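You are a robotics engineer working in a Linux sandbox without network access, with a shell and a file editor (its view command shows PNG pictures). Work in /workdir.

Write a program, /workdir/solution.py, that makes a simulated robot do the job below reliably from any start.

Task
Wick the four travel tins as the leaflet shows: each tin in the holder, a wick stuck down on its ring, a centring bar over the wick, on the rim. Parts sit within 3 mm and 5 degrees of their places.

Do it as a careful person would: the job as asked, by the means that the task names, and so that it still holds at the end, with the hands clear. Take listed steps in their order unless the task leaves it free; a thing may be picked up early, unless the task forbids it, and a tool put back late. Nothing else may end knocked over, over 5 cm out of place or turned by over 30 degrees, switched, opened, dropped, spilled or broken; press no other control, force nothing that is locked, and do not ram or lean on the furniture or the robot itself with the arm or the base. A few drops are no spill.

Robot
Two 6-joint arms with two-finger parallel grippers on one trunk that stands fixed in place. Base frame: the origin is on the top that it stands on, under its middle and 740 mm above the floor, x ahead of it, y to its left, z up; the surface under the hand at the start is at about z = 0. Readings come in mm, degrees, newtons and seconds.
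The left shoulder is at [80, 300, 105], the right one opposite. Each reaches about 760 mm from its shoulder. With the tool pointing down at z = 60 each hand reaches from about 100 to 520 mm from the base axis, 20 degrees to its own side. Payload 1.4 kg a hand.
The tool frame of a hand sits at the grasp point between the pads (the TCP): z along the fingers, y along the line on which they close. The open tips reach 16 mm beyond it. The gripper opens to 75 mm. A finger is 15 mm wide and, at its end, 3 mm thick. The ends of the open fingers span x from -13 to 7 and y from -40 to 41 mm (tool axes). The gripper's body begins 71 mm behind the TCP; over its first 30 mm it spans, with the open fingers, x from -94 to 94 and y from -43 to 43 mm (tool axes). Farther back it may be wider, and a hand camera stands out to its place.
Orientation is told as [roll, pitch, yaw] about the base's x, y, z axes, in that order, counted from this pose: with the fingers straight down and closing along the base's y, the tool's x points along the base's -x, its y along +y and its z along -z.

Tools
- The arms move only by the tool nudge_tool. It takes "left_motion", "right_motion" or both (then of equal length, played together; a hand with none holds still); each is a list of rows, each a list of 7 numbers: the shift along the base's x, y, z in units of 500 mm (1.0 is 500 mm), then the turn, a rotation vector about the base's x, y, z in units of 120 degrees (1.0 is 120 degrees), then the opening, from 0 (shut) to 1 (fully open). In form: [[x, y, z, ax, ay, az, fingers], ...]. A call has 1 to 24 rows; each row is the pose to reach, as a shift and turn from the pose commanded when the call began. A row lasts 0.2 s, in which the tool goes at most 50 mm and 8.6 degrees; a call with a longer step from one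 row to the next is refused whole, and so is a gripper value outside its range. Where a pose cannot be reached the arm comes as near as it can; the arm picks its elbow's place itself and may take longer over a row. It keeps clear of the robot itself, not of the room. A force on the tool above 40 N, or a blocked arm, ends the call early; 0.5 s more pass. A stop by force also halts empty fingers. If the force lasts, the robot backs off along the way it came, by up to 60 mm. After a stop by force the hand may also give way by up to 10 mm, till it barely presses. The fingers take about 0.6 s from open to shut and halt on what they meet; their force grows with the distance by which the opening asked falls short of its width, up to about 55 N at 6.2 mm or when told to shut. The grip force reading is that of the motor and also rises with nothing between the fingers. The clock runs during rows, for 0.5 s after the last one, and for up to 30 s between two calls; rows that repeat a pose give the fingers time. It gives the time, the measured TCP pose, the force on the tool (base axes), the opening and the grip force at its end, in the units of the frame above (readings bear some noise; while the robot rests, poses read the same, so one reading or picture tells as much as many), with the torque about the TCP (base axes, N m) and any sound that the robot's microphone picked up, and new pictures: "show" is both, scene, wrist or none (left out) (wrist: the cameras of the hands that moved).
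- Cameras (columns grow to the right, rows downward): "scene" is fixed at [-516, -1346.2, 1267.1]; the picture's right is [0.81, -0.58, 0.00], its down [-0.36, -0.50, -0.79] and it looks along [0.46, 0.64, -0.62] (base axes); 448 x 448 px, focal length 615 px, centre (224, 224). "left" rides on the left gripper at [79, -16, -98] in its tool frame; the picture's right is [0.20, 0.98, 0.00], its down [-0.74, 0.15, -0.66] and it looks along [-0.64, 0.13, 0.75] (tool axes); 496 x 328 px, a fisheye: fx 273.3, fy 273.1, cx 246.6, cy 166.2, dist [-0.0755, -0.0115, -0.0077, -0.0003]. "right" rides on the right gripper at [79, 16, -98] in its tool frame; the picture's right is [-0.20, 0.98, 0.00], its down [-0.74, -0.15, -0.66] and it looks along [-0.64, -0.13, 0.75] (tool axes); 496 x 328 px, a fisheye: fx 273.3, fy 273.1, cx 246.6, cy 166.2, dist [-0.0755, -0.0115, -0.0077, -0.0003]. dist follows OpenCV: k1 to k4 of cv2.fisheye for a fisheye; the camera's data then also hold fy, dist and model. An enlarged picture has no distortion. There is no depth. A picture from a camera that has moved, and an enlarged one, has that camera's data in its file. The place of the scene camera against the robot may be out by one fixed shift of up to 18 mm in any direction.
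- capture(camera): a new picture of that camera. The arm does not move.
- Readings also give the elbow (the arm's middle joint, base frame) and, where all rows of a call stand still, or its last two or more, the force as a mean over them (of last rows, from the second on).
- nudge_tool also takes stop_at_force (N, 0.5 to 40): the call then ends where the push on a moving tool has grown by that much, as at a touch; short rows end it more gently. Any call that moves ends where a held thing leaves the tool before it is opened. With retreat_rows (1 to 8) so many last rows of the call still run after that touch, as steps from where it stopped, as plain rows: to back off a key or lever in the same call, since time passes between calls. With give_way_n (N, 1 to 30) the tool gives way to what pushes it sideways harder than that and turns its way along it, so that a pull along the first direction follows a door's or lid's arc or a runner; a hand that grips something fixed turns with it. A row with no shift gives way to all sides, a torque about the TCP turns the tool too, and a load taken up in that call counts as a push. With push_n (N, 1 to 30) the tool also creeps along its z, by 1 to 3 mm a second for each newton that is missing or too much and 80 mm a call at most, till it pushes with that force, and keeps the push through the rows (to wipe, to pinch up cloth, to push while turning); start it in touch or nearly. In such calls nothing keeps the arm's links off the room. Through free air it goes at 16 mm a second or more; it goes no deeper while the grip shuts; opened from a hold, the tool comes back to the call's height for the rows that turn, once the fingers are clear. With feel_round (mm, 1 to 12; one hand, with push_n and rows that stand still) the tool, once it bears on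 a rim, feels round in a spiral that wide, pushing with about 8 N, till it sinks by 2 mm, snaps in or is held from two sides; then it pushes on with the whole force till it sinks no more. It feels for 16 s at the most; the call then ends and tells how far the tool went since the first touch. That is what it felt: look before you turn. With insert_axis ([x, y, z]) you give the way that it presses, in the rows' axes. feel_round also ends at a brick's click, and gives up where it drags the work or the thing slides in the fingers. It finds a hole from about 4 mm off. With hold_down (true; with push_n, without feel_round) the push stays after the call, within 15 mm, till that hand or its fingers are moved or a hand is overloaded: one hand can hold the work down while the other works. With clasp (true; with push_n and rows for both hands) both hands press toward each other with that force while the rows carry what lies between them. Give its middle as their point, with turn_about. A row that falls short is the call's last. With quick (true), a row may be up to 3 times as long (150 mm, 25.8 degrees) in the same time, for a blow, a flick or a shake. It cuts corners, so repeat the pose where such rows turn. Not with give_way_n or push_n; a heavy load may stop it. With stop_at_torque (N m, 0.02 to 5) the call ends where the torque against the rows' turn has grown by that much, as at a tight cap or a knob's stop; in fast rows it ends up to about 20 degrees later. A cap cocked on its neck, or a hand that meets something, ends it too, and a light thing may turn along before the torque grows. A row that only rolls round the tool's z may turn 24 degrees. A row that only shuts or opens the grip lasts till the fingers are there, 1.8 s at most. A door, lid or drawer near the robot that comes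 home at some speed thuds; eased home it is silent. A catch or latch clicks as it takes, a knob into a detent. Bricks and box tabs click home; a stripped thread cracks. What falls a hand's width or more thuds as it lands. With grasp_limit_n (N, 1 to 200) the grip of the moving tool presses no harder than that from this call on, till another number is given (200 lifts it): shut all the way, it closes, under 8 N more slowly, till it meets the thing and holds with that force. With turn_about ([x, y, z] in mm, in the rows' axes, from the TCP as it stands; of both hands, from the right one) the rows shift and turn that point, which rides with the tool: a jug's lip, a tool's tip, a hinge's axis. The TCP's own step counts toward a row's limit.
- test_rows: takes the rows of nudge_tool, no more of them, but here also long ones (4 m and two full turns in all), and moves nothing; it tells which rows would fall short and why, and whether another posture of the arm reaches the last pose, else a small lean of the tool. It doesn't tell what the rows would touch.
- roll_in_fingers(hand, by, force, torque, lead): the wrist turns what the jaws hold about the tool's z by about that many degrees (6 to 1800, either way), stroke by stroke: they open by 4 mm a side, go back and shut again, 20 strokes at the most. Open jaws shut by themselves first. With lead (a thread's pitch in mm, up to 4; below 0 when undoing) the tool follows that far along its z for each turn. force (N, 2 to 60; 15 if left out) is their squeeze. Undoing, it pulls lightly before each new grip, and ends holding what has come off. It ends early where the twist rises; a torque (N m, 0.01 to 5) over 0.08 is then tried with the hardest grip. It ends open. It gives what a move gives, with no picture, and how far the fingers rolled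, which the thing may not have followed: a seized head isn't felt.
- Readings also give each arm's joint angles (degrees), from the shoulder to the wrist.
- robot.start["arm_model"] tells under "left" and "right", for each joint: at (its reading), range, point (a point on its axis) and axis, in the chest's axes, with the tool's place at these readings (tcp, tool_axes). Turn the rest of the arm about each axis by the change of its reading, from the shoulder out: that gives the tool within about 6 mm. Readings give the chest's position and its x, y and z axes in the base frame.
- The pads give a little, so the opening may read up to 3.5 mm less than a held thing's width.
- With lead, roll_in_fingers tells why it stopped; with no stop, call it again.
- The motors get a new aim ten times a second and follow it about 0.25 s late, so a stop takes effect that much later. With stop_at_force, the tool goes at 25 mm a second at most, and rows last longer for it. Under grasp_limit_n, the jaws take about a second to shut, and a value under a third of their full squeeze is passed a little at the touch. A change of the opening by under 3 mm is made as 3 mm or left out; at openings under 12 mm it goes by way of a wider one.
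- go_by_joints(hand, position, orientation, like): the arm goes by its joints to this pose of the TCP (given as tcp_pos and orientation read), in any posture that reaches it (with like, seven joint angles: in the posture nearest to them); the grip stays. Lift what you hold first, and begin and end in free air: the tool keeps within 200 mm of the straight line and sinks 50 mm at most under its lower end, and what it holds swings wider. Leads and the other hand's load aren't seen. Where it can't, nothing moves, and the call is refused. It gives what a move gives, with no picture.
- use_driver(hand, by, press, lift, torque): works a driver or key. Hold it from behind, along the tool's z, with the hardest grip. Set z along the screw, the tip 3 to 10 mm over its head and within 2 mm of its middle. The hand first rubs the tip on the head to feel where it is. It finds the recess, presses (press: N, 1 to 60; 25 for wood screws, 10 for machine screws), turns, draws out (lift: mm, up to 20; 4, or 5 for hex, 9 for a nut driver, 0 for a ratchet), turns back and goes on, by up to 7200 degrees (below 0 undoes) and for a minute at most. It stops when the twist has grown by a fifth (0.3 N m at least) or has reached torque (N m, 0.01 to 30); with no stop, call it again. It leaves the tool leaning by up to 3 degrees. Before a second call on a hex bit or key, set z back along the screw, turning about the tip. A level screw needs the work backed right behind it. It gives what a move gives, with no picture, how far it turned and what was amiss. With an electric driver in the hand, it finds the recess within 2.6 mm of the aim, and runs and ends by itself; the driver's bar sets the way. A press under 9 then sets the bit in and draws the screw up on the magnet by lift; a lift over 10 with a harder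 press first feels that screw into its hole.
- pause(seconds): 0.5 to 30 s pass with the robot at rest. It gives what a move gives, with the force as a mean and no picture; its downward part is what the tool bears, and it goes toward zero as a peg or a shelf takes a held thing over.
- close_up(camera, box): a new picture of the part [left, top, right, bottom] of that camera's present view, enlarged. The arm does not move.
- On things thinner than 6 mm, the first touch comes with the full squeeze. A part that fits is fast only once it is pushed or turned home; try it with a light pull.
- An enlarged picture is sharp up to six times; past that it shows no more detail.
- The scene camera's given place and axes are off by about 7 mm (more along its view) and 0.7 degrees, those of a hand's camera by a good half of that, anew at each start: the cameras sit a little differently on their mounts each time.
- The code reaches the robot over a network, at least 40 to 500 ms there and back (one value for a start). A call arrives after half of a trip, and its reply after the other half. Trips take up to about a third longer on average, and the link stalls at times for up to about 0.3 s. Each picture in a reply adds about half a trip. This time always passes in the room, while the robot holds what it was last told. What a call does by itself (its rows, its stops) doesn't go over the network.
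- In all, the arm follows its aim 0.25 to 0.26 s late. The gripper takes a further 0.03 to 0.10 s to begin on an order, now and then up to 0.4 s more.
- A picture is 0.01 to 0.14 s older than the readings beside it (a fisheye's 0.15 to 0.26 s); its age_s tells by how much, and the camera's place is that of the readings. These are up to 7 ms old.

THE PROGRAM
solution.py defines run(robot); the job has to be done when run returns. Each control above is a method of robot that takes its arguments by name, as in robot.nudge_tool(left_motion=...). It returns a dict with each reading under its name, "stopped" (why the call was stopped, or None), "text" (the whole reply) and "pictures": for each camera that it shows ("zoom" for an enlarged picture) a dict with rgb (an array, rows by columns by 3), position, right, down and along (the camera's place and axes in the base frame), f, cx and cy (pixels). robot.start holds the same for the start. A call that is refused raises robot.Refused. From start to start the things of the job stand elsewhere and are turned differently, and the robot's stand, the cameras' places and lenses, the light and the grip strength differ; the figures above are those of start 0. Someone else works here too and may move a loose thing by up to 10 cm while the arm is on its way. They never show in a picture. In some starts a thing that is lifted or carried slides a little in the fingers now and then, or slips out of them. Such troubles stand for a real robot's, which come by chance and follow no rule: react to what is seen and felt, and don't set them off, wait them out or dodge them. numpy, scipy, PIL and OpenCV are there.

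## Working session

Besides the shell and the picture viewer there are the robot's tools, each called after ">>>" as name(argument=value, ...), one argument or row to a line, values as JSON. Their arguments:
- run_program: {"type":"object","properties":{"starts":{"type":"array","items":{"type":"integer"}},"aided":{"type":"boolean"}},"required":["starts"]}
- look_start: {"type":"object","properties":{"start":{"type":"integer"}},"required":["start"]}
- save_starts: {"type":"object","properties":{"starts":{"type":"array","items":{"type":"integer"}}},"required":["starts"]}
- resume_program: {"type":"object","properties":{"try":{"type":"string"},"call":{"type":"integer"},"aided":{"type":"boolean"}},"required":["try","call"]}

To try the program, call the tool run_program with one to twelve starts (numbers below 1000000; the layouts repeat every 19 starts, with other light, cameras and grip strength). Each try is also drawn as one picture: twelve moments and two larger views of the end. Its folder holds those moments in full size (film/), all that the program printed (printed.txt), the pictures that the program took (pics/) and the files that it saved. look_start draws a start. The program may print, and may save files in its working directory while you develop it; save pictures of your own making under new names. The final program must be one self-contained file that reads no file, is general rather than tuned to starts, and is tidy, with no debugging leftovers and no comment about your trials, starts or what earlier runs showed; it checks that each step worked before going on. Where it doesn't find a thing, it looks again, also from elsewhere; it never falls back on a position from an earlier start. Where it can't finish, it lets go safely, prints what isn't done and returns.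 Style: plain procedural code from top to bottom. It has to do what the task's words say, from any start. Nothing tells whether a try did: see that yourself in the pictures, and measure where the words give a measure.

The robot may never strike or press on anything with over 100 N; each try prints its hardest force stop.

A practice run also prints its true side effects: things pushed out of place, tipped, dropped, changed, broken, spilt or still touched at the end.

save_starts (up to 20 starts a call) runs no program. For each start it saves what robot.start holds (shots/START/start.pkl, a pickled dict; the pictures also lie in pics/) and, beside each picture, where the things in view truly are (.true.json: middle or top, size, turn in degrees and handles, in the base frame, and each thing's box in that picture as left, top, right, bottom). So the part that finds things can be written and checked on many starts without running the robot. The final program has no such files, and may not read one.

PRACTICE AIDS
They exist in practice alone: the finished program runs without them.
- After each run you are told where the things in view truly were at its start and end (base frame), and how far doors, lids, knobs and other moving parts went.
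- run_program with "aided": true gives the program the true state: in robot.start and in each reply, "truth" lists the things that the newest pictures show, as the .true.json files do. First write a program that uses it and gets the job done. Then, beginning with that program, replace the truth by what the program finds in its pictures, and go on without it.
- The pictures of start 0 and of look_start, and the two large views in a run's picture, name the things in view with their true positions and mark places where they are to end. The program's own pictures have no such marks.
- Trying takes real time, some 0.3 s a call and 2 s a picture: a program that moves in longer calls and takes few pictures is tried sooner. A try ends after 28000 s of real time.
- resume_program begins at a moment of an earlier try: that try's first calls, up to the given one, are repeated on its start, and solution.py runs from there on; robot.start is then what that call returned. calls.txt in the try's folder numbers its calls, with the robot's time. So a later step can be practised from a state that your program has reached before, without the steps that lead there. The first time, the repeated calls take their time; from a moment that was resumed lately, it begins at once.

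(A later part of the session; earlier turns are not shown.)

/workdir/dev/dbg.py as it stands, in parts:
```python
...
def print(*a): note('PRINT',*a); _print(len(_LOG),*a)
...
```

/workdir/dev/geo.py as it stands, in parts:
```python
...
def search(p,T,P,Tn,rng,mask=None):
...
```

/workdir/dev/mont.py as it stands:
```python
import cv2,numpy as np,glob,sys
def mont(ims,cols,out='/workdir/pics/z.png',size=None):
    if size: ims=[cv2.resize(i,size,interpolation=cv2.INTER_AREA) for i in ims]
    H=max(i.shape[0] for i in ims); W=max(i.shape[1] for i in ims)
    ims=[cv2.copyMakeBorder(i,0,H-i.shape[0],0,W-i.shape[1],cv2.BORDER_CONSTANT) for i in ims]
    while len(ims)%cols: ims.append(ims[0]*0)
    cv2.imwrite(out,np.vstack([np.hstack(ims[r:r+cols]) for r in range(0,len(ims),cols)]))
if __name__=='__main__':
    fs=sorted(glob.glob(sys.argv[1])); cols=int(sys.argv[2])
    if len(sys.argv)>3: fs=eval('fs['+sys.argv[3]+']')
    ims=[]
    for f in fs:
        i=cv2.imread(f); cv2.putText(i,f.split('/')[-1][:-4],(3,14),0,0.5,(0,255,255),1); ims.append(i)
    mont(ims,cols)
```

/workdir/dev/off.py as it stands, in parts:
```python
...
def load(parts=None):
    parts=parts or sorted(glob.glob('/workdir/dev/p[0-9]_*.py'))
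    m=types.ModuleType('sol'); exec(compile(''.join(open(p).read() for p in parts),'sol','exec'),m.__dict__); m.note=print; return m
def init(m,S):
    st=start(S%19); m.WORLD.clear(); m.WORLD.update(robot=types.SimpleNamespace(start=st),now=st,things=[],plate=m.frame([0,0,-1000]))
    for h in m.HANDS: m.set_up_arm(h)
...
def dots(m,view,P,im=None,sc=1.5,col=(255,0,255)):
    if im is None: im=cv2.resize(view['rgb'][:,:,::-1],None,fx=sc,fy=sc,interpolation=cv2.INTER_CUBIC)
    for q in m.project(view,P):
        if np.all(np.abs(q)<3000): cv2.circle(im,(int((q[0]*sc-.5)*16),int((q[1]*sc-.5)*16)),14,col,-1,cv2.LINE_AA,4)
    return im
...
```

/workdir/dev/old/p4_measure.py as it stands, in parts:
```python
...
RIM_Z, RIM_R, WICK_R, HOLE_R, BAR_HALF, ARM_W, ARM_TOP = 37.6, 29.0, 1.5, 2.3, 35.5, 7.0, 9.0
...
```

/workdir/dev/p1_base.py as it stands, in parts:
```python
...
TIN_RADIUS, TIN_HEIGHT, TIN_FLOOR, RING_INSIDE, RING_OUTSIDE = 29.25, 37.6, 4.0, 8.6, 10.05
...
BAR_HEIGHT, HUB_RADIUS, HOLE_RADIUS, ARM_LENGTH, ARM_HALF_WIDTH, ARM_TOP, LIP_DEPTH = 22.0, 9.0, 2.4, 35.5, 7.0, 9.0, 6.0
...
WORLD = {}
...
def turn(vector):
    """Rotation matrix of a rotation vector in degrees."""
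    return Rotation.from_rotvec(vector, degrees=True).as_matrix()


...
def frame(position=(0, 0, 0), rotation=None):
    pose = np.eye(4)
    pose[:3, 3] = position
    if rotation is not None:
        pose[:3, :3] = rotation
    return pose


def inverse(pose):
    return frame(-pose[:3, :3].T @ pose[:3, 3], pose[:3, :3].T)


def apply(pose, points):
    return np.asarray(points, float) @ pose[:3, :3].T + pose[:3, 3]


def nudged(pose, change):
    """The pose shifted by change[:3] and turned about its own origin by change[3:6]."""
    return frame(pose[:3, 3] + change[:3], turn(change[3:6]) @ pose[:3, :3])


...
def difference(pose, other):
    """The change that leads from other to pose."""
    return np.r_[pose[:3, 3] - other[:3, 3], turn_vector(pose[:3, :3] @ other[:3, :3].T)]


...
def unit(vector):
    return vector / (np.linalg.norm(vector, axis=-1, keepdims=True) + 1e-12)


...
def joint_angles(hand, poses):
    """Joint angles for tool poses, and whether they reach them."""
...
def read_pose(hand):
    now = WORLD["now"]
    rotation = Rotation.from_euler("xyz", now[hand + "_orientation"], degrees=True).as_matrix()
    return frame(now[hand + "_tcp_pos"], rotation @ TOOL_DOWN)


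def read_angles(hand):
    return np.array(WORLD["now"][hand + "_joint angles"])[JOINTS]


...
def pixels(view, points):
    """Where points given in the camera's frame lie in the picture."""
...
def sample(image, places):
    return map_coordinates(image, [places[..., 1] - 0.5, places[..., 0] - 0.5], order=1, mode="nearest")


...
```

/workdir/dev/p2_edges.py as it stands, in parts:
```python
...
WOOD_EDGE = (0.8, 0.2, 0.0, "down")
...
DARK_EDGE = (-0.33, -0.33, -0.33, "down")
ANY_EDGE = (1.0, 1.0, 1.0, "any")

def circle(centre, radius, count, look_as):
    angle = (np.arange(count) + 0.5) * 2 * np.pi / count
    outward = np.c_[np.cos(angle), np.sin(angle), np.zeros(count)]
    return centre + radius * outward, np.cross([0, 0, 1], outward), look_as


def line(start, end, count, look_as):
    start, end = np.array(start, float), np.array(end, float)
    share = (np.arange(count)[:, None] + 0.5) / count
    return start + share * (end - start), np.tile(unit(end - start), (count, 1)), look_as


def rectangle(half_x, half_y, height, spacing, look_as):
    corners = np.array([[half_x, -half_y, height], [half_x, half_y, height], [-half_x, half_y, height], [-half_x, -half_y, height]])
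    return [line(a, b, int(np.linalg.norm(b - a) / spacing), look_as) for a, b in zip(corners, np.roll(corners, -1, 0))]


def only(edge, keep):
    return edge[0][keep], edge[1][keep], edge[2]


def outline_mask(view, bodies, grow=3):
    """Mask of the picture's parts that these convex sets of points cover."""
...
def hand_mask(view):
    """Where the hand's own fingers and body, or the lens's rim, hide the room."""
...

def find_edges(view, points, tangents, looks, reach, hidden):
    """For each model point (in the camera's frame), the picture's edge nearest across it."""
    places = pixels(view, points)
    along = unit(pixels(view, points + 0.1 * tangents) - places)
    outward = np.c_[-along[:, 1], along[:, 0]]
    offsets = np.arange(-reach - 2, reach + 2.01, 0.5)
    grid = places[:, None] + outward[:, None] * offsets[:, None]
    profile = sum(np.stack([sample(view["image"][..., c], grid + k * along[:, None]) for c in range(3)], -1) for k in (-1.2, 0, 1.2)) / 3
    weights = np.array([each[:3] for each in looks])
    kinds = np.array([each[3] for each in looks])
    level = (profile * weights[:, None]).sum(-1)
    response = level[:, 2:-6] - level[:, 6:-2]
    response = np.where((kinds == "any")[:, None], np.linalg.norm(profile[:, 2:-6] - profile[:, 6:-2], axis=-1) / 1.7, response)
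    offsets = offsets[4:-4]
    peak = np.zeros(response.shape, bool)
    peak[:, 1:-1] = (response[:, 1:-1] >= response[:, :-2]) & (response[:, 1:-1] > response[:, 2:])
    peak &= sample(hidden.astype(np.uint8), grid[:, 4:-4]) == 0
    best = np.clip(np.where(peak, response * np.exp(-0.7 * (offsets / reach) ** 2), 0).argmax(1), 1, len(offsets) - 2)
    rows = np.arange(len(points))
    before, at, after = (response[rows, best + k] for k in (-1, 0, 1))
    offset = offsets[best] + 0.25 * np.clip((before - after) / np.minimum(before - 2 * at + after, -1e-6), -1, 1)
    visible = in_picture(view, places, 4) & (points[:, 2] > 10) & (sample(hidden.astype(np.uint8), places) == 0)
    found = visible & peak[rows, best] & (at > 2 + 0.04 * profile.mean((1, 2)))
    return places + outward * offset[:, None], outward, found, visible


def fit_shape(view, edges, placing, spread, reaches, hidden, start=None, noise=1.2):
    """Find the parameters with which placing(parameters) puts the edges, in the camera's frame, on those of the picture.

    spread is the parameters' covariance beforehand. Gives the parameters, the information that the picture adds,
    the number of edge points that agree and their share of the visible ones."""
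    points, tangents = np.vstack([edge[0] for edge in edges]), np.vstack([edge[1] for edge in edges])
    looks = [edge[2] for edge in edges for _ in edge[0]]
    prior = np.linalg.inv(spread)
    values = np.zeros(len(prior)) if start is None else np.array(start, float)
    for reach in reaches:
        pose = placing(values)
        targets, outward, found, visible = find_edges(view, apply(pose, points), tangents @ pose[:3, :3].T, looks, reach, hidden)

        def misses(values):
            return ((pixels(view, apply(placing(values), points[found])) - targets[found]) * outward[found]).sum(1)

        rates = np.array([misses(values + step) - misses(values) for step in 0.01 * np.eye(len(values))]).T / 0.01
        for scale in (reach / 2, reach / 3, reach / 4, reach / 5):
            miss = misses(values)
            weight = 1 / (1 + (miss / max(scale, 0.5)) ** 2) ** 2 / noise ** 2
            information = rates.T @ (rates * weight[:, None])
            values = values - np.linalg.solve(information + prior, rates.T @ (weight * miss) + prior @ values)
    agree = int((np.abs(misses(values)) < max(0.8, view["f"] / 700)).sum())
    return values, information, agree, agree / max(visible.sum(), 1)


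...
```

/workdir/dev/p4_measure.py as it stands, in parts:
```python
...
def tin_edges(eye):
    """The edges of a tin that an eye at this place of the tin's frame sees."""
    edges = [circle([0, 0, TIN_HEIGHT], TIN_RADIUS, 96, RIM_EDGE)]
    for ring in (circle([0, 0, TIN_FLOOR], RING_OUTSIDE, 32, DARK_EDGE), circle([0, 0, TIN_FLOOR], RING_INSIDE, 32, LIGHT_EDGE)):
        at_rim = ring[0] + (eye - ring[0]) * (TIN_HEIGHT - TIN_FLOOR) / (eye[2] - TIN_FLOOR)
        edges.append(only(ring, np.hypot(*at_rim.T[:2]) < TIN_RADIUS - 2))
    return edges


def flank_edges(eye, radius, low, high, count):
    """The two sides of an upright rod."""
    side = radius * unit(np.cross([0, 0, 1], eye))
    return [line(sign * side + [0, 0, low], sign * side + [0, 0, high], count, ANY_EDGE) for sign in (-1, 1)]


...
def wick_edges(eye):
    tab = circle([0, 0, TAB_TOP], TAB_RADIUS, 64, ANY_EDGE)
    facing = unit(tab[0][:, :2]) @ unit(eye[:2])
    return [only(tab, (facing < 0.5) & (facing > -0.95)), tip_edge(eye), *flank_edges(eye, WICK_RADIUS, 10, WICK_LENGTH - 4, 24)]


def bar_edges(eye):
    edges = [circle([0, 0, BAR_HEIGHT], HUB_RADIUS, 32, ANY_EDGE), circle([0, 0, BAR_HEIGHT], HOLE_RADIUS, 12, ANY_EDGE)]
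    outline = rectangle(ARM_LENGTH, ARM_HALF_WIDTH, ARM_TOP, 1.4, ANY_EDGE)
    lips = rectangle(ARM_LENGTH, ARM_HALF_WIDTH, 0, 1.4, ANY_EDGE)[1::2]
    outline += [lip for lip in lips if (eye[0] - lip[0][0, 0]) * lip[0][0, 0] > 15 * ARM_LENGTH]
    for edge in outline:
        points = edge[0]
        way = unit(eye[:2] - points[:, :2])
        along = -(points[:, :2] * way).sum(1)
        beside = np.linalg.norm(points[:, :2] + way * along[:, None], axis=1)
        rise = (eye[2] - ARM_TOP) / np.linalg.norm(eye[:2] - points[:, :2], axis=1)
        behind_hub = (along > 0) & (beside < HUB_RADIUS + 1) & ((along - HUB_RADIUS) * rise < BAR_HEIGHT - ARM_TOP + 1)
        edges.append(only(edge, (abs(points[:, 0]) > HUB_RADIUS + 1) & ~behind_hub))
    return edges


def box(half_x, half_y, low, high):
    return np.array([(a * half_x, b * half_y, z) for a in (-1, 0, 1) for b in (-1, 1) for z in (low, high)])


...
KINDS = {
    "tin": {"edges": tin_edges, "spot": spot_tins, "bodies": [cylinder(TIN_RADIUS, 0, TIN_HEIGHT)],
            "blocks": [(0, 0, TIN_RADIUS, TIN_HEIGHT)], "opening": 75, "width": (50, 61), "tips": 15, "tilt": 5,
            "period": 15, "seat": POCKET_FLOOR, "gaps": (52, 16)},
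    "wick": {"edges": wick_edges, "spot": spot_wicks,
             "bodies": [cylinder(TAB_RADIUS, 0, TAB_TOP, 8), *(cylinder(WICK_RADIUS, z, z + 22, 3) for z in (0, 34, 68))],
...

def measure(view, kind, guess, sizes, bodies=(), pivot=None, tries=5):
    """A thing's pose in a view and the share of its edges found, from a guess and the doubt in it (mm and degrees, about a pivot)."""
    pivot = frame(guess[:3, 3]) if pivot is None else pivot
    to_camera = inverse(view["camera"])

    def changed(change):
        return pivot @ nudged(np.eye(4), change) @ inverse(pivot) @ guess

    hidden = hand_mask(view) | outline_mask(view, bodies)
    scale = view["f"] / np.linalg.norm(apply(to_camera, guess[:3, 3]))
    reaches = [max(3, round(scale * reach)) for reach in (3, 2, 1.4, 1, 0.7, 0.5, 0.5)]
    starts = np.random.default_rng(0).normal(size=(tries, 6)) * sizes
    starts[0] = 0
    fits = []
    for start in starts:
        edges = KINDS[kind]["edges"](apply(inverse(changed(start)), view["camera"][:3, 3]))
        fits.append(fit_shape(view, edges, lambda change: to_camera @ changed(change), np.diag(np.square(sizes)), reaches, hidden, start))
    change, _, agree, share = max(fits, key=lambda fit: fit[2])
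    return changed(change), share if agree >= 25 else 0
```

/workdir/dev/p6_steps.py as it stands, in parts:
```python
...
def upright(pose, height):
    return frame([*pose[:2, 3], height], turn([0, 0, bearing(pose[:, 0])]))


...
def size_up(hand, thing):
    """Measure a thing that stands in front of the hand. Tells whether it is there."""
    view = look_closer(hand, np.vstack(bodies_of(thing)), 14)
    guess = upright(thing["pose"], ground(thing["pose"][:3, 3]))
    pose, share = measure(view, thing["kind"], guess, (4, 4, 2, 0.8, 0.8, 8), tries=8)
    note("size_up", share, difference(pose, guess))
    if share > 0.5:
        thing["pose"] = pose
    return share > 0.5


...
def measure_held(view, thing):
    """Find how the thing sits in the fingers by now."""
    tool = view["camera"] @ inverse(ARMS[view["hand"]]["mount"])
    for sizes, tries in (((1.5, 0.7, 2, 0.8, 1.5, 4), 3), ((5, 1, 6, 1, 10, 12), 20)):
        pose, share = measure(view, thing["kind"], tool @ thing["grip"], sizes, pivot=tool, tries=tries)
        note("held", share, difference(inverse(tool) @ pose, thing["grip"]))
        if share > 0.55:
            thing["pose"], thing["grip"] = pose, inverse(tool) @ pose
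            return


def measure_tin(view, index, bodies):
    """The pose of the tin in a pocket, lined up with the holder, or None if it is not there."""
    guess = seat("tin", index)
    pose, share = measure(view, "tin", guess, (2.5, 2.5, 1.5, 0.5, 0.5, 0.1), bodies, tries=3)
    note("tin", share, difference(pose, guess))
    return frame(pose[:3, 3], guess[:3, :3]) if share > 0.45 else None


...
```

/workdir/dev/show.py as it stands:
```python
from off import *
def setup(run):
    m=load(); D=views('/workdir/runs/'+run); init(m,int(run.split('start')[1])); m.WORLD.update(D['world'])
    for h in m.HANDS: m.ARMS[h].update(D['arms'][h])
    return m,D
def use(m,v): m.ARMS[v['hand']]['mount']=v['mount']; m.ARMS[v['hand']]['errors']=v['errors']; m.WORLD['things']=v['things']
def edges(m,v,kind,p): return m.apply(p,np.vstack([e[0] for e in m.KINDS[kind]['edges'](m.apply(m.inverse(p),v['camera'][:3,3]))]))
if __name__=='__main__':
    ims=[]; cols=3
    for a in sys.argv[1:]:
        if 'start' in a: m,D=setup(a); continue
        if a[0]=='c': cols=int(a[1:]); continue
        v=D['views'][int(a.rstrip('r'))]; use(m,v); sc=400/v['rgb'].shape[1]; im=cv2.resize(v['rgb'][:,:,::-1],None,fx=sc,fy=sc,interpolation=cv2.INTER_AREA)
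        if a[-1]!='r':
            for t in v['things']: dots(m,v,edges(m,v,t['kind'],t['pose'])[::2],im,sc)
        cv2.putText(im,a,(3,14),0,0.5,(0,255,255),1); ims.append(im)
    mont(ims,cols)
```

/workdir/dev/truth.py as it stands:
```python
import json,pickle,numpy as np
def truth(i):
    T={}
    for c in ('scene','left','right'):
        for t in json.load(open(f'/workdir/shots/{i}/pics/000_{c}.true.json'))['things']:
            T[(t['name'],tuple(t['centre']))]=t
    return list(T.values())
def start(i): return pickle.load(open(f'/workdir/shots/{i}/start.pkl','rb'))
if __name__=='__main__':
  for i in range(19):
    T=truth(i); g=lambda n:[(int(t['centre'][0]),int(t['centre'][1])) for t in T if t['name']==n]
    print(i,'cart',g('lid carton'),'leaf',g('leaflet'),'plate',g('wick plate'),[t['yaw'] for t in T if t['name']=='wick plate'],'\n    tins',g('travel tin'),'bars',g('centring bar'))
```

View /workdir/pics/z.png

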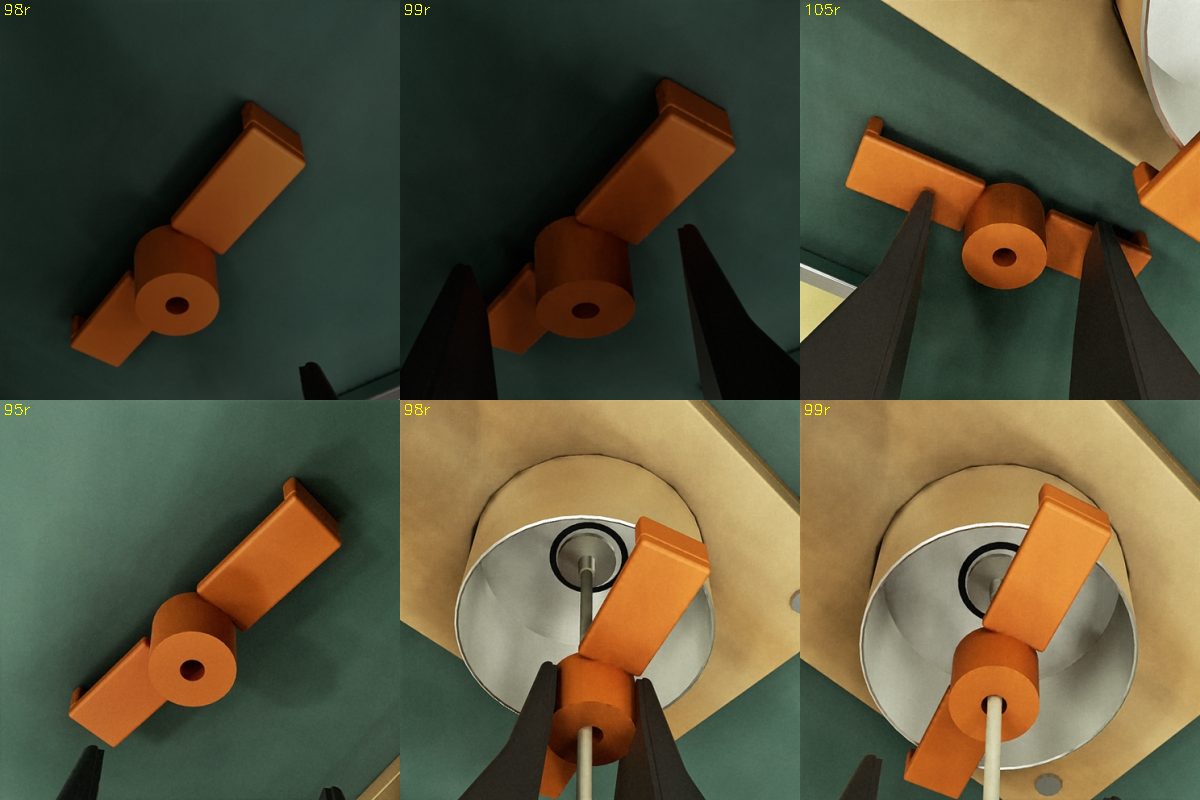

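```bash
cd /workdir/dev; python3 - <<'E'
s=open('p2_edges.py').read()
s=s.replace('''ANY_EDGE = (1.0''','''ORANGE_EDGE = (0.7, -0.9, 0.0, "down")
ANY_EDGE = (1.0''')
a=s.index('def find_edges'); b=s.index('    offsets = offsets[4:-4]')
s=s[:a]+'''def joined(edges):
    """The points, tangents and looks of all these edges."""
    looks = [edge[2] for edge in edges for _ in edge[0]]
    return np.vstack([edge[0] for edge in edges]), np.vstack([edge[1] for edge in edges]), looks


def edges_in_picture(view, points, tangents):
    """For edge points in the camera's frame, their places and the directions along and across the edge."""
    places = pixels(view, points)
    along = unit(pixels(view, points + 0.1 * tangents) - places)
    return places, along, along[..., ::-1] * [-1, 1]


def colours_at(image, places):
    return np.stack([sample(image[..., channel], places) for channel in range(3)], -1)


def edge_strength(steps, looks):
    """How well colour steps, in one row for each edge point, fit the edges' looks."""
    weights, any_step = np.array([each[:3] for each in looks]), np.array([each[3] == "any" for each in looks])
    return np.where(any_step[:, None], np.linalg.norm(steps, axis=-1) / 1.7, (steps * weights[:, None]).sum(-1))


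def rough_fits(view, edges, poses, blur):
    """How near the edges come to those of the blurred picture, at each of many poses in the camera's frame."""
    points, tangents, looks = joined(edges)
    turns = poses[:, :3, :3].transpose(0, 2, 1)
    places, _, outward = edges_in_picture(view, points @ turns + poses[:, None, :3, 3], tangents @ turns)
    image = cv2.GaussianBlur(view["image"], (0, 0), blur)
    steps = colours_at(image, places - blur * outward) - colours_at(image, places + blur * outward)
    return np.tanh(edge_strength(steps.transpose(1, 0, 2), looks) / (0.25 * image.mean())).mean(0)


def find_edges(view, points, tangents, looks, reach, hidden):
    """For each model point (in the camera's frame), the picture's edge nearest across it."""
    places, along, outward = edges_in_picture(view, points, tangents)
    offsets = np.arange(-reach - 2, reach + 2.01, 0.5)
    grid = places[:, None] + outward[:, None] * offsets[:, None]
    profile = sum(colours_at(view["image"], grid + k * along[:, None]) for k in (-1.2, 0, 1.2)) / 3
    response = edge_strength(profile[:, 2:-6] - profile[:, 6:-2], looks)
'''+s[b:]
s=s.replace('''    points, tangents = np.vstack([edge[0] for edge in edges]), np.vstack([edge[1] for edge in edges])
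    looks = [edge[2] for edge in edges for _ in edge[0]]
    prior''','''    points, tangents, looks = joined(edges)
    prior''')
open('p2_edges.py','w').write(s)

s=open('p4_measure.py').read()
s=s.replace('''def flank_edges(eye, radius, low, high, count):''','''def flank_edges(eye, radius, low, high, count, look_as):''')
s=s.replace('''    return [line(sign * side + [0, 0, low], sign * side + [0, 0, high], count, ANY_EDGE) for sign in (-1, 1)]''',
'''    return [line(side + [0, 0, low], side + [0, 0, high], count, look_as), line([0, 0, high] - side, [0, 0, low] - side, count, look_as)]''')
s=s.replace("WICK_LENGTH - 4, 24)]","WICK_LENGTH - 4, 24, ANY_EDGE)]")
a=s.index('def bar_edges'); b=s.index('def box(')
s=s[:a]+'''def seen_at(eye, points, height):
    """Where the lines of sight through these points pass a height."""
    return points + (eye - points) * (height - points[:, 2:]) / (eye[2] - points[:, 2:])


def bar_edges(eye):
    """The outline of a bar, and the top of its hub."""
    top = circle([0, 0, BAR_HEIGHT], HUB_RADIUS, 40, ANY_EDGE)
    far = top[0][:, :2] @ eye[:2] < HUB_RADIUS ** 2
    edges = [only(top, ~far & (np.arange(40) % 2 == 0)), circle([0, 0, BAR_HEIGHT], HOLE_RADIUS, 10, DARK_EDGE)]
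    for edge in [(*only(top, far)[:2], ORANGE_EDGE), *flank_edges(eye, HUB_RADIUS, ARM_TOP, BAR_HEIGHT, 6, ORANGE_EDGE)]:
        edges.append(only(edge, abs(seen_at(eye, edge[0], ARM_TOP - 1)[:, 1]) > ARM_HALF_WIDTH + 2))
    for (points, tangents, look_as), foot in zip(rectangle(ARM_LENGTH, ARM_HALF_WIDTH, ARM_TOP, 1.6, ORANGE_EDGE), (0, LIP_DEPTH) * 2):
        if (eye - points[0]) @ np.cross(tangents[0], [0, 0, 1]) > 0:
            points[:, 2] = foot
        hub = np.min([np.hypot(*seen_at(eye, points, height).T[:2]) for height in np.linspace(LIP_DEPTH, BAR_HEIGHT, 6)], 0)
        edges.append(only((points, tangents, look_as), (hub > HUB_RADIUS + 1.5) & ((abs(points[:, 0]) < ARM_LENGTH - 4) | (foot == 0))))
    return edges


'''+s[b:]
s=s.replace('''        at_rim = ring[0] + (eye - ring[0]) * (TIN_HEIGHT - TIN_FLOOR) / (eye[2] - TIN_FLOOR)
        edges.append(only(ring, np.hypot(*at_rim.T[:2]) < TIN_RADIUS - 2))''','''        edges.append(only(ring, np.hypot(*seen_at(eye, ring[0], TIN_HEIGHT).T[:2]) < TIN_RADIUS - 2))''')
s=s[:s.index('def measure(')]+'''def measure(view, kind, guess, sizes, bodies=(), pivot=None):
    """A thing's pose in a view and the share of its edges found, from a guess and the doubt in it (mm and degrees, about a pivot)."""
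    pivot = frame(guess[:3, 3]) if pivot is None else pivot
    to_pivot, from_pivot = inverse(view["camera"]) @ pivot, inverse(pivot) @ guess

    def placing(change):
        return to_pivot @ frame(change[:3], turn(change[3:])) @ from_pivot

    def edges_at(change):
        return KINDS[kind]["edges"](inverse(placing(change))[:3, 3])

    hidden = hand_mask(view) | outline_mask(view, bodies)
    scale = view["f"] / np.linalg.norm(placing(np.zeros(6))[:3, 3])
    starts = np.random.default_rng(0).normal(size=(int(60 * sizes[0] ** 2), 6)) * sizes
    rough = rough_fits(view, edges_at(np.zeros(6)), np.array([placing(start) for start in starts]), 1.2 * scale)
    reaches = [max(3, round(scale * reach)) for reach in (2.5, 1.6, 1, 0.7, 0.5, 0.5)]
    fits = [fit_shape(view, edges_at(start), placing, np.diag(np.square(sizes)), reaches, hidden, start)
            for start in [np.zeros(6), *starts[np.argsort(-rough)[:4]]]]
    change, _, agree, share = max(fits, key=lambda fit: fit[2])
    return view["camera"] @ placing(change), share if agree >= 25 else 0
'''
open('p4_measure.py','w').write(s)
s=open('p6_steps.py').read()
s=s.replace("(4, 4, 2, 0.8, 0.8, 8), tries=8)","(5, 5, 3.5, 0.8, 0.8, 6))").replace(", bodies, tries=3)",", bodies)")
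s=s.replace("for sizes, tries in (((1.5, 0.7, 2, 0.8, 1.5, 4), 3), ((5, 1, 6, 1, 10, 12), 20)):","for sizes in ((1.5, 0.7, 2, 0.8, 1.5, 4), (5, 1, 6, 2, 10, 14)):").replace(", pivot=tool, tries=tries)",", pivot=tool)")
open('p6_steps.py','w').write(s)
E
cat > c7.py <<'E'
from show import *
import re
def cases(run,tags):
    m,D=setup(run); kind=None
    for l in open(f'/workdir/runs/{run}/notes.txt'):
        w=l.split()
        if len(w)<4: continue
        if w[3]=='PLAN': kind=w[4]; at=np.array([float(x) for x in re.search(r'\[(.*?)\]',l).group(1).split()]); seen=set()
        if w[3] in tags and (w[1],w[3]) not in seen:
            seen.add((w[1],w[3])); v=D['views'][int(w[1][1:])]; use(m,v)
            tool=v['camera']@m.inverse(v['mount'])
            k='tin' if w[3]=='tin' else kind
            t=min([t for t in v['things'] if t['kind']==k],key=lambda t:np.linalg.norm(t['pose'][:2,3]-(at if w[3]=='size_up' else tool[:2,3])))
            yield m,v,w[1],w[3],k,t,tool,float(w[4])
def resid(m,v,k,p,reach=4,bodies=()):
    out=[]; T=m.inverse(v['camera'])@p; hid=m.hand_mask(v)|m.outline_mask(v,bodies)
    for e in m.KINDS[k]['edges'](m.inverse(T)[:3,3]):
        if len(e[0])<2: out.append(np.nan); continue
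        P=m.apply(T,e[0]); t,o,f,vis=m.find_edges(v,P,e[1]@T[:3,:3].T,[e[2]]*len(P),reach,hid)
        d=((t-m.pixels(v,P))*o).sum(1)*P[:,2]/v['f']; out.append(np.median(d[f]) if f.sum()>2 else np.nan)
    return np.array(out)
if __name__=='__main__':
  ims=[]; R=[]
  for run in sys.argv[2:]:
    for m,v,n,tag,k,t,tool,old in cases(run,('size_up','held','sits')):
        if k!=sys.argv[1]: continue
        t0=time.time()
        if tag=='held': g=tool@t['grip']; p,s=m.measure(v,k,g,(1.5,.7,2,.8,1.5,4),pivot=tool)
        else: g=m.upright(t['pose'],0 if tag=='size_up' else m.KINDS[k]['seat']); p,s=m.measure(v,k,g,(5,5,3.5,.8,.8,6))
        r=resid(m,v,k,p); R.append(r); e=m.inverse(p)@v['camera']
        if s<.8 or old<.45: 
            print(run[-2:],n,tag,old,round(s,2),m.difference(p,g).round(1),round(time.time()-t0,1))
            sc=400/v['rgb'].shape[1]; ims.append(dots(m,v,edges(m,v,k,p),cv2.resize(v['rgb'][:,:,::-1],(400,400)),sc))
  print(len(R),np.nanmedian(R,0),np.nanstd(R,0))
  if ims: mont(ims[:9],3)
E
python3 c7.py bar 013_start1 013_start4 013_start10
```

```text
t1 v98 size_up 0.55 0.72 [ 7.2  2.8 -3.2  0.9 -0.3 -3. ] 0.3
t1 v99 size_up 0.57 0.73 [ 6.1  7.  -2.8  0.5 -0.2 -0.7] 0.3
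t1 v104 size_up 0.8 0.72 [ 4.3  2.8 -2.7  0.8 -0.3 -2.8] 0.3
t1 v105 size_up 0.78 0.73 [-0.7  1.7 -2.1  0.9 -0.2 -0.2] 0.3
t1 v106 held 0.26 0.76 [ 0.2 -0.5 -0.4 -1.3 -1.3  7.9] 0.2
t1 v107 held 0.31 0.69 [ 0.2 -0.6 -0.4 -1.3 -1.2  7.9] 0.2
t1 v108 held 0.51 0.77 [ 2.5  1.3 -2.  -0.2  0.   0.1] 0.2
t1 v109 sits 0.77 0.79 [ 0.3  0.5 -0.4  0.5 -0.6  0.4] 0.3
t4 v83 held 0.55 0.8 [ 1.3 -0.4 -0.4 -0.2  0.2  0.1] 0.2
t4 v88 held 0.56 0.74 [-0.1 -0.1  0.2  0.2  0.3 -0.3] 0.2
t4 v90 size_up 0.0 0.88 [ 9.8 -2.7 -3.9 -0.1  0.2 -1.6] 0.2
t4 v98 held 0.6 0.79 [ 0.4 -0.2 -0.3  0.1 -0.6 -0.3] 0.2
t4 v101 size_up 0.37 0.89 [ 3.1  1.1 -8.   0.2  0.1 -0. ] 0.3
t4 v106 size_up 0.19 0.89 [ 7.  -4.  -4.3 -0.1  0.2 -1.8] 0.3
t4 v112 size_up 0.35 0.9 [ 4.1  2.3 -7.7  0.2 -0.   0.4] 0.3
t4 v118 size_up 0.39 0.85 [ 4.   2.8 -7.4  0.3  0.   0.3] 0.3
t4 v123 size_up 0.2 0.88 [ 7.  -3.7 -4.6 -0.   0.4 -1.8] 0.3
t4 v128 size_up 0.39 0.91 [ 7.4 -2.1 -3.6 -0.1  0.3 -1.9] 0.3
t4 v134 size_up 0.38 0.91 [ 3.4  3.1 -7.8  0.3  0.   0.3] 0.3
t4 v139 size_up 0.24 0.88 [ 6.6 -3.8 -5.1 -0.1  0.5 -1.5] 0.3
t4 v144 size_up 0.21 0.89 [ 6.  -3.7 -5.3  0.   0.6 -1.9] 0.3
t4 v149 size_up 0.17 0.89 [ 7.  -3.5 -4.6 -0.1  0.3 -1.8] 0.3
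t4 v154 size_up 0.0 0.9 [ 6.6 -4.3 -4.2 -0.1  0.4 -1.8] 0.3
t4 v159 size_up 0.21 0.89 [ 6.4 -3.7 -4.6 -0.1  0.4 -1.7] 0.3
10 v85 size_up 0.8 0.77 [ 0.5 -1.3 -3.6 -0.6  0.  -0.2] 0.3
10 v86 held 0.75 0.74 [-0.1 -0.4 -0.1 -0.  -0.1 -0. ] 0.2
10 v93 held 0.69 0.72 [ 2.8  0.5 -1.3  0.1  0.5  0.2] 0.1
10 v97 held 0.3 0.86 [ 2.1  1.9  1.2 -0.3 -1.2 15.6] 0.2
10 v98 held 0.0 0.81 [ 2.1  1.8  1.1 -0.6 -1.1 15.6] 0.2
10 v99 sits 0.33 0.92 [ 0.5  0.5  1.5  1.  -0.5 16. ] 0.3
10 v104 size_up 1.0 0.73 [ 2.2 -0.8 -0.4  0.4 -0.3  1.7] 0.3
10 v105 size_up 0.95 0.73 [-0.6 -1.5 -0.9 -0.1 -1.   0.7] 0.3
10 v106 held 0.77 0.59 [ 0.2  0.3  0.7 -0.9 -0.6 -2.5] 0.2
10 v107 held 0.8 0.59 [ 0.3 -1.4 -0.6 -1.8 -0.5 -1.9] 0.2
10 v108 sits 0.7 0.77 [-2.2 -3.  -1.1 -0.4 -1.2 -0.5] 0.3
10 v109 held 0.66 0.57 [ 0.2 -1.1 -1.5 -0.4  0.2  0.3] 0.2
10 v110 held 0.82 0.62 [ 0.3 -1.5 -0.6 -1.  -0.1 -1.1] 0.2
10 v111 sits 0.93 0.79 [ 2.  -1.9 -0.4 -0.4 -1.3 -0.6] 0.3
85 [ 0.03  0.08 -0.03  0.02  0.01 -0.    0.02 -0.    0.01] [0.09 0.09 0.09 0.05 0.06 0.07 0.11 0.05 0.12]
```

View /workdir/pics/z.png

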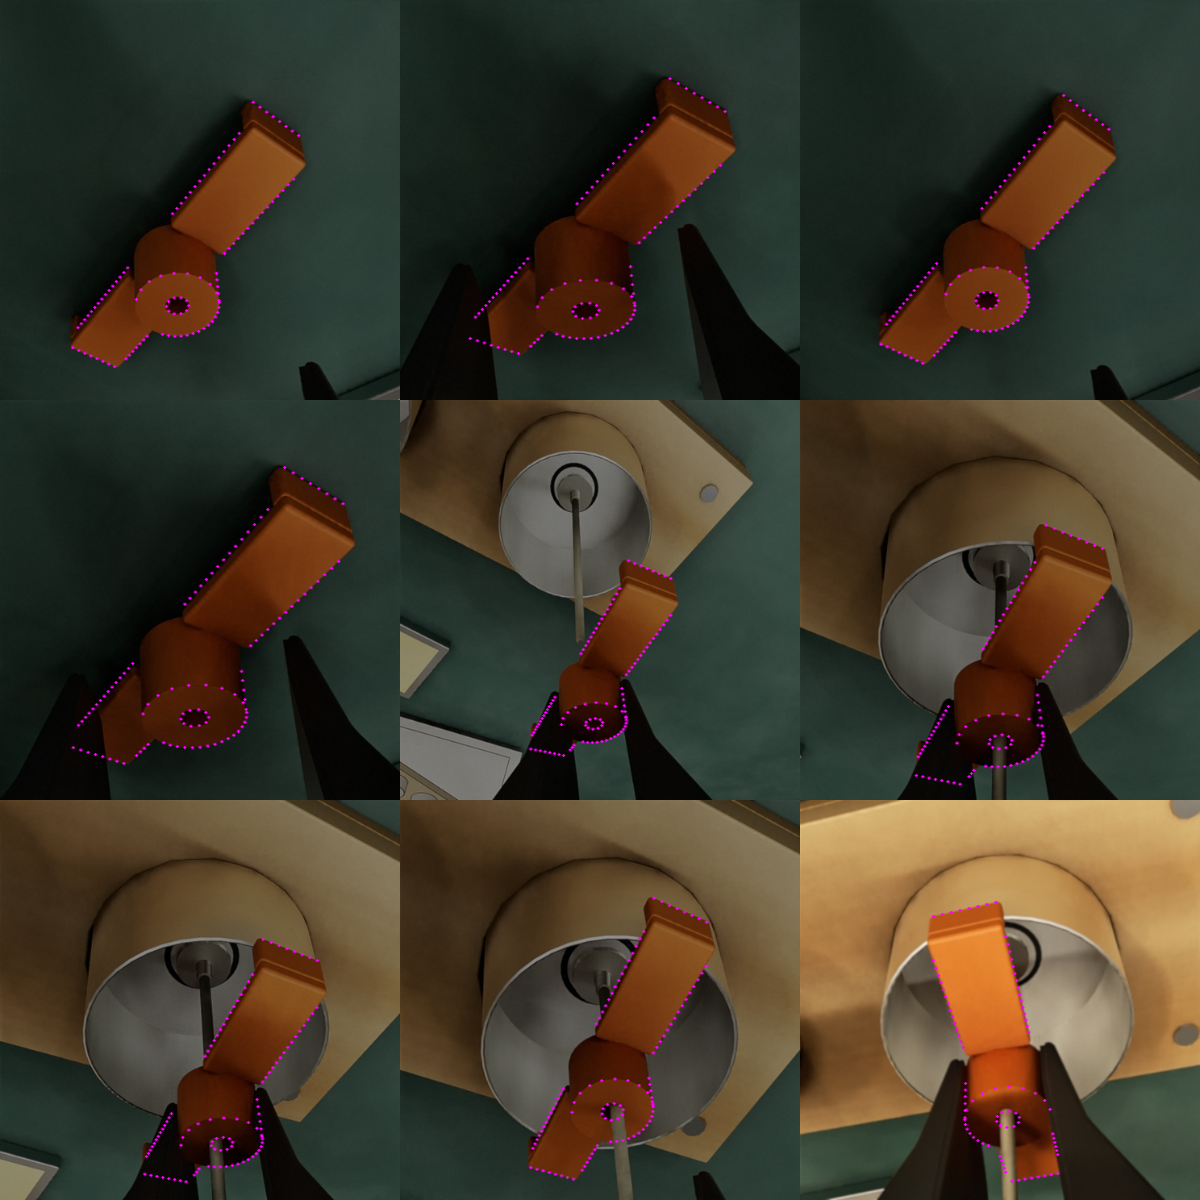

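```bash
cd /workdir/dev; python3 - <<'E'
s=open('p4_measure.py').read()
a=s.index('    for (points, tangents, look_as), foot'); b=s.index('    return edges\n\n\ndef box')
s=s[:a]+'''    for points, tangents, look_as in rectangle(ARM_LENGTH, ARM_HALF_WIDTH, ARM_TOP, 1.6, ORANGE_EDGE):
        facing = (eye - points[0]) @ np.cross(tangents[0], [0, 0, 1])
        if facing > 0 and abs(tangents[0, 1]) > 0.5:
            points[:, 2] = 0
        elif facing > 10:
            look_as = WOOD_EDGE
        hub = np.min([np.hypot(*seen_at(eye, points, height).T[:2]) for height in np.linspace(ARM_TOP, BAR_HEIGHT, 6)], 0)
        edges.append(only((points, tangents, look_as), hub > HUB_RADIUS + 2))
'''+s[b:]
open('p4_measure.py','w').write(s)
E
python3 c7.py bar 013_start1 013_start4 013_start10 | grep -v "t4 v1[0-9][0-9]"; python3 c7.py tin 013_start1 013_start4 013_start10;  python3 c7.py wick 013_start1 013_start4 013_start10
cat > c8.py <<'E'
from off import *
R=[]
for run in sys.argv[1:]:
    L=pickle.load(open(f'../runs/{run}/log.pkl','rb'))['log']; prev=None
    for name,a,r in L:
        if name=='nudge_tool' and prev:
            h='left' if 'left_motion' in a else 'right'; row=np.array(a[h+'_motion'][-1]); want=row[:3]*500; got=np.array(r[h+'_tcp_pos'])-prev[h+'_tcp_pos']
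            R.append((np.linalg.norm(want),'stop_at_force' in a,bool(r['stopped']),*want,*got))
        if 'left_tcp_pos' in r: prev=r
R=np.array(R,float)
for lo,hi in ((0.1,1.2),(1.2,2),(2,3),(3,6),(6,25),(25,80),(80,900)):
  for f in (0,1):
    k=(R[:,0]>lo)&(R[:,0]<=hi)&(R[:,1]==f)&(R[:,2]==0)
    if k.sum()>2:
        w,g=R[k,3:6],R[k,6:9]; e=g-w
        print(lo,hi,f,k.sum(),'gain',((w*g).sum(0)/(w*w).sum(0)),'mean',e.mean(0),'sd',e.std(0),'xy max',np.linalg.norm(e[:,:2],axis=1).max().round(1))
E
python3 c8.py 013_start1 013_start4 013_start10
```

```text
t1 v80 size_up 0.76 0.78 [ 2.1 -0.5  0.9 -0.9 -0.7  0.1] 0.3
t1 v82 held 0.59 0.72 [ 0.1 -0.2 -0.1 -0.1 -0.1 -0.2] 0.2
t1 v85 size_up 0.73 0.74 [ 0.8  0.4 -1.5 -0.9 -0.4  0.4] 0.3
t1 v86 held 0.62 0.75 [-0.2 -0.5  1.  -0.2 -0.1  0.1] 0.1
t1 v87 held 0.66 0.75 [-1.1  0.3  1.6  0.1  1.3 -0.3] 0.1
t1 v89 held 0.57 0.74 [-0.4 -0.1  0.5  0.1  1.4 -0.4] 0.1
t1 v92 size_up 0.67 0.72 [ 0.8  2.2 -1.1  0.2 -0.4  0.5] 0.2
t1 v93 held 0.63 0.78 [ 1.9 -0.4 -1.3 -0.2 -0.2  0.1] 0.1
t1 v94 held 0.6 0.72 [ 2.7 -0.8 -2.1 -0.4 -0.2 -0. ] 0.1
t1 v96 held 0.59 0.69 [ 0.9 -0.5 -0.9 -0.2  0.   0.1] 0.1
t1 v106 held 0.26 0.54 [-0.1 -1.2  0.  -1.5 -1.1  7.1] 0.1
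t1 v107 held 0.31 0.56 [ 0.1 -1.2 -0.  -1.9 -1.3  8.3] 0.2
t4 v81 held 0.63 0.74 [-1.1  0.2  1.8  0.1  1.3 -0.5] 0.2
t4 v83 held 0.55 0.7 [ 1.4 -0.5 -0.6 -0.3  0.   0.2] 0.1
t4 v86 size_up 0.72 0.78 [ 0.9  1.5 -3.3  0.2 -0.3  0.5] 0.2
t4 v88 held 0.56 0.75 [-1.2  0.2  1.7 -0.   1.4 -0.5] 0.1
t4 v90 size_up 0.0 0.89 [ 9.4 -2.8 -3.3 -0.1  0.3 -1.7] 0.2
t4 v97 held 0.64 0.79 [-0.8 -0.4  1.7 -0.1  1.  -0.1] 0.1
t4 v98 held 0.6 0.7 [-0.8  0.   1.5  0.   0.9 -0.5] 0.1
10 v85 size_up 0.8 0.8 [ 0.4 -1.2 -3.5 -0.6  0.1 -0.2] 0.2
10 v86 held 0.75 0.74 [-0.1 -0.5 -0.1 -0.1 -0.1  0. ] 0.1
10 v90 size_up 0.73 0.75 [ 0.1  1.  -1.3 -0.9 -0.5 -0.1] 0.2
10 v91 held 0.71 0.68 [ 0.2  0.7  1.2  0.3  0.4 -0.1] 0.1
10 v92 held 0.74 0.7 [ 1.  -0.   0.2 -0.1  1.5  0.3] 0.1
10 v93 held 0.69 0.68 [ 1.1 -0.1  0.2 -0.1  1.5  0.4] 0.1
10 v94 sits 0.66 0.74 [ 2.9  1.7  0.5  0.  -0.6 -0.4] 0.2
10 v97 held 0.3 0.74 [ 1.7  1.   2.9  0.3 -1.9 15.3] 0.2
10 v98 held 0.0 0.74 [ 1.7  0.9  3.   0.2 -1.8 15.3] 0.2
10 v99 sits 0.33 0.94 [ 0.3  0.2  1.9  0.8 -0.3 16.1] 0.3
10 v109 held 0.66 0.79 [ 0.2 -0.  -1.8  4.2  0.9  0. ] 0.2
85 [ 0.    0.08 -0.03  0.    0.03 -0.    0.03 -0.    0.01] [0.13 0.1  0.09 0.05 0.06 0.03 0.14 0.04 0.1 ]
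t1 v27 size_up 0.78 0.78 [ 1.9  0.7  0.6 -0.2  0.5 -0. ] 0.3
t1 v35 size_up 0.78 0.78 [-2.  -1.7 -1.7  0.2  0.9 -0. ] 0.3
t1 v51 size_up 0.64 0 [ 1.5 -0.1 -1.5  0.  -0.5 -0. ] 0.3
t1 v53 held 0.56 0 [-2.5  2.9  1.   0.9  0.7 -0.2] 0.1
t4 v35 size_up 0.79 0.79 [ 0.1 -0.8 -0.1  0.2  1.  -0. ] 0.3
t4 v43 size_up 0.72 0.75 [ 0.6 -0.5 -1.8 -0.2  0.9  0. ] 0.3
t4 v51 size_up 0.65 0.64 [ 1.7  1.6 -2.5 -0.1  0.6  0. ] 0.3
t4 v53 held 0.7 0.7 [ 0.5  1.1  0.3  0.8 -0.1 -0.9] 0.2
t4 v55 held 0.69 0.69 [-0.6  0.4  0.3  0.1  0.3  0.3] 0.2
10 v27 size_up 0.8 0.8 [-0.8  0.2 -0.5  0.1  0.6 -0. ] 0.3
10 v35 size_up 0.75 0.75 [ 0.8  0.4  1.2  0.4  0.4 -0. ] 0.3
10 v43 size_up 0.0 0 [-5.5 -0.5  3.1 -0.1 -0.2 -0. ] 0.3
10 v49 size_up 0.73 0.73 [ 1.1 -1.8 -1.6  0.2  0.4 -0. ] 0.4
10 v56 size_up 0.8 0.8 [-1.1 -5.2  0.7 -0.8  0.7  0. ] 0.3
10 v57 size_up 0.66 0.66 [ 0.4  0.7  1.1 -0.5  0.6 -0. ] 0.3
62 [-0.    0.06 -0.03] [0.02 0.06 0.05]
t4 v62 sits 0.79 0.78 [ 0.7 -0.7 -0.5 -0.1  0.4  0.9] 0.3
t4 v67 sits 0.76 0.78 [ 2.1  1.9 -1.6  0.4  0.2 -2. ] 0.3
10 v65 size_up 0.57 0.71 [-2.1 -0.2  0.1 -0.2  1.6 -1.7] 0.2
10 v66 held 0.73 0.77 [-0.8 -2.3 -1.8 -1.6 -0.3  2.5] 0.1
10 v71 held 0.75 0.75 [-0.1  0.7 -0.5  0.1 -0.3  0.9] 0.1
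10 v77 held 0.8 0.78 [-2.   2.4 -1.1  1.1  1.2  1.2] 0.1
61 [ 0.   -0.01 -0.09 -0.07] [0.05 0.07 0.12 0.08]
0.1 1.2 0 15 gain [1.19 0.94 1.5 ] mean [ 0.03 -0.29 -0.12] sd [0.52 0.65 0.93] xy max 1.7
1.2 2 0 43 gain [0.96 0.92 1.37] mean [ 0.14  0.1  -0.43] sd [0.63 0.58 0.67] xy max 2.2
2 3 0 28 gain [0.93 0.83 1.05] mean [ 0.13  0.04 -0.35] sd [0.59 0.6  0.74] xy max 1.5
3 6 0 38 gain [1.03 1.03 0.99] mean [ 0.14 -0.17 -0.47] sd [0.68 0.74 0.94] xy max 1.9
6 25 0 96 gain [1.01 1.   0.98] mean [-0.04  0.29  0.14] sd [0.84 0.73 0.78] xy max 2.8
6 25 1 3 gain [2.42 1.98 0.86] mean [-0.35 -0.47  2.8 ] sd [0.48 0.25 1.13] xy max 1.0
25 80 0 168 gain [0.99 1.   0.98] mean [ 1.16 -0.38 -0.51] sd [4.91 2.   1.95] xy max 27.0
25 80 1 80 gain [0.91 1.03 0.99] mean [-0.48 -0.13  0.5 ] sd [0.9  1.06 1.2 ] xy max 3.4
80 900 0 331 gain [1.01 1.   1.  ] mean [-0.23 -0.47  0.23] sd [4.19 8.29 1.56] xy max 121.9
```

```bash
cd /workdir/dev; grep -h "TEXT\|STOPPED" ../runs/013_*/notes.txt | cut -c1-330; cat > c9.py <<'E'
from off import *
m=load(); init(m,1); X=[];Y=[];K=[]
for run in sys.argv[1:]:
    L=pickle.load(open(f'../runs/{run}/log.pkl','rb'))['log']; prev=None; last={h:np.zeros(6) for h in m.HANDS}
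    for i,(name,a,r) in enumerate(L):
        if name=='nudge_tool' and prev:
            h='left' if 'left_motion' in a else 'right'; rows=np.array(a[h+'_motion']); row=rows[-1]
            m.WORLD['now']=prev; P0=m.read_pose(h); q0=m.read_angles(h); m.WORLD['now']=r; P1=m.read_pose(h)
            G=m.nudged(P0,np.r_[row[:3]*500,row[3:6]*120]); G2=m.nudged(P0,np.r_[rows[-2,:3]*500,rows[-2,3:6]*120]) if len(rows)>1 else P0
            q=m.joint_angles(h,np.array([P0,G,P1,G2]))[0]; want=q[1]-q[0]; got=q[2]-q[0]; w2=q[1]-q[3]
            e=np.linalg.norm(P1[:3,3]-G[:3,3])
            if e>8 and not r['stopped']: print(run,i+1,e.round(),len(rows),q[1],q[2],r['text'][:0])
            if not r['stopped'] and e<8 and np.abs(row).max()>0: X.append((want,got-want,last[h].copy(),w2)); K.append(np.linalg.norm(row[:3])*500)
            last[h]=np.where(abs(w2)>.15,np.sign(w2),last[h]) if not r['stopped'] else last[h]*0
        if 'left_tcp_pos' in r: prev=r
X=np.array(X);K=np.array(K)
import matplotlib; matplotlib.use('Agg'); import matplotlib.pyplot as plt
f,A=plt.subplots(2,3,figsize=(13,7))
for j,a in enumerate(A.ravel()):
    k=(K<25)&(X[:,2,j]!=0); s=X[k,2,j]; a.scatter(np.clip(X[k,0,j]*s,-2,2),X[k,1,j]*s,s=8); a.grid(); a.set_ylim(-1,1); a.set_title(j)
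plt.tight_layout(); plt.savefig('../pics/z.png',dpi=80)
E
python3 c9.py 013_start1 013_start4 013_start10
```

```text
351 v100 t438 TEXT ['right hand out of reach, approached as far as the arm can: row 1 (row 1: joint 4 at its end (1 is at the shoulder); short by 21.0 mm and 6.0 degrees)']
353 v101 t440 TEXT ['right hand out of reach, approached as far as the arm can: row 2 (row 2: joint 4 at its end (1 is at the shoulder); short by 19.0 mm and 5.0 degrees)']
013_start1 351 95.0 5 [ 31.34  -6.85 100.37  88.63  89.2   -1.87] [  1.48  -6.85 101.04  87.54  89.06  -2.11] 
013_start1 353 122.0 6 [ 35.72  -6.42 100.32  90.26  89.2   72.51] [  8.9   -6.98 101.22  87.61  89.12  14.2 ] 
013_start4 293 23.0 2 [-19.34  53.12  27.87  86.51  85.76 -39.95] [-19.17  53.65  26.16  82.25  85.92 -39.49] 
013_start4 295 22.0 10 [-35.84  -6.99 100.44  84.08  92.46 -78.91] [-35.38  -7.55 101.89  87.78  95.48 -77.63] 
013_start4 342 21.0 2 [-19.02  54.68  24.11  88.42  86.12 -39.62] [-19.03  53.36  26.3   82.16  86.2  -39.53] 
013_start4 344 22.0 10 [-35.84  -6.99 100.44  84.08  92.46 -78.91] [-35.82  -7.32 102.15  87.17  95.51 -77.88] 
013_start4 387 24.0 2 [-19.57  55.58  23.09  89.1   85.76 -39.83] [-19.56  54.09  25.73  82.    85.85 -39.72] 
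013_start4 389 20.0 10 [-35.84  -6.99 100.44  84.08  92.46 -78.91] [-34.4   -7.74 101.83  87.58  95.36 -76.7 ] 
013_start4 400 17.0 2 [-19.68  56.87  19.86  90.82  86.17 -40.02] [-19.65  53.66  27.43  82.57  85.94 -40.15] 
013_start4 402 15.0 10 [-35.84  -6.99 100.44  84.08  92.46 -78.91] [-34.34  -6.87 101.19  87.02  94.82 -76.77] 
013_start4 429 23.0 2 [-18.95  57.97  18.23  91.59  86.41 -39.45] [-19.11  54.07  25.59  81.95  86.3  -39.48] 
013_start4 431 20.0 10 [-35.84  -6.99 100.44  84.08  92.46 -78.91] [-34.91  -7.35 102.15  87.32  95.47 -77.57] 
013_start4 442 27.0 2 [-19.3   56.59  20.45  90.45  85.99 -39.54] [-19.39  54.25  24.83  81.49  86.11 -39.53] 
013_start4 443 11.0 2 [-19.39  54.25  24.83  81.49  86.11 -39.53] [-19.44  54.1   26.3   82.61  86.01 -39.74] 
013_start4 444 20.0 10 [-35.84  -6.99 100.44  84.08  92.46 -78.91] [-35.34  -7.48 101.38  87.83  95.15 -77.73] 
013_start4 455 15.0 2 [-19.19  54.63  24.72  88.13  86.15 -39.43] [-18.99  53.6   28.05  82.69  86.39 -39.46] 
013_start4 457 15.0 10 [-35.84  -6.99 100.44  84.08  92.46 -78.91] [-35.44  -7.29 101.32  86.57  94.68 -77.83] 
013_start4 468 27.0 2 [-19.49  56.08  21.32  89.91  86.15 -39.8 ] [-19.5   54.8   24.48  81.66  86.25 -39.72] 
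013_start4 469 13.0 2 [-19.5   54.8   24.48  81.66  86.25 -39.72] [-19.45  53.54  27.13  83.06  86.23 -39.89] 
013_start4 470 15.0 10 [-35.84  -6.99 100.44  84.08  92.46 -78.91] [-34.63  -7.35 101.35  86.87  94.72 -77.2 ] 
013_start4 481 25.0 2 [-19.14  59.55  14.82  93.33  86.22 -39.42] [-19.12  54.25  25.04  81.83  86.25 -39.48] 
013_start4 483 19.0 10 [-35.84  -6.99 100.44  84.08  92.46 -78.91] [-34.88  -7.1  101.89  87.34  95.36 -77.23] 
013_start10 170 12.0 2 [70.17 26.11 78.9  58.47 91.01 -2.61] [70.44 26.6  80.8  56.55 90.82 -2.36] Traceback (most recent call last):
  File "/workdir/dev/c9.py", line 17, in <module>
    import matplotlib; matplotlib.use('Agg'); import matplotlib.pyplot as plt
    ^^^^^^^^^^^^^^^^^
ModuleNotFoundError: No module named 'matplotlib'
```

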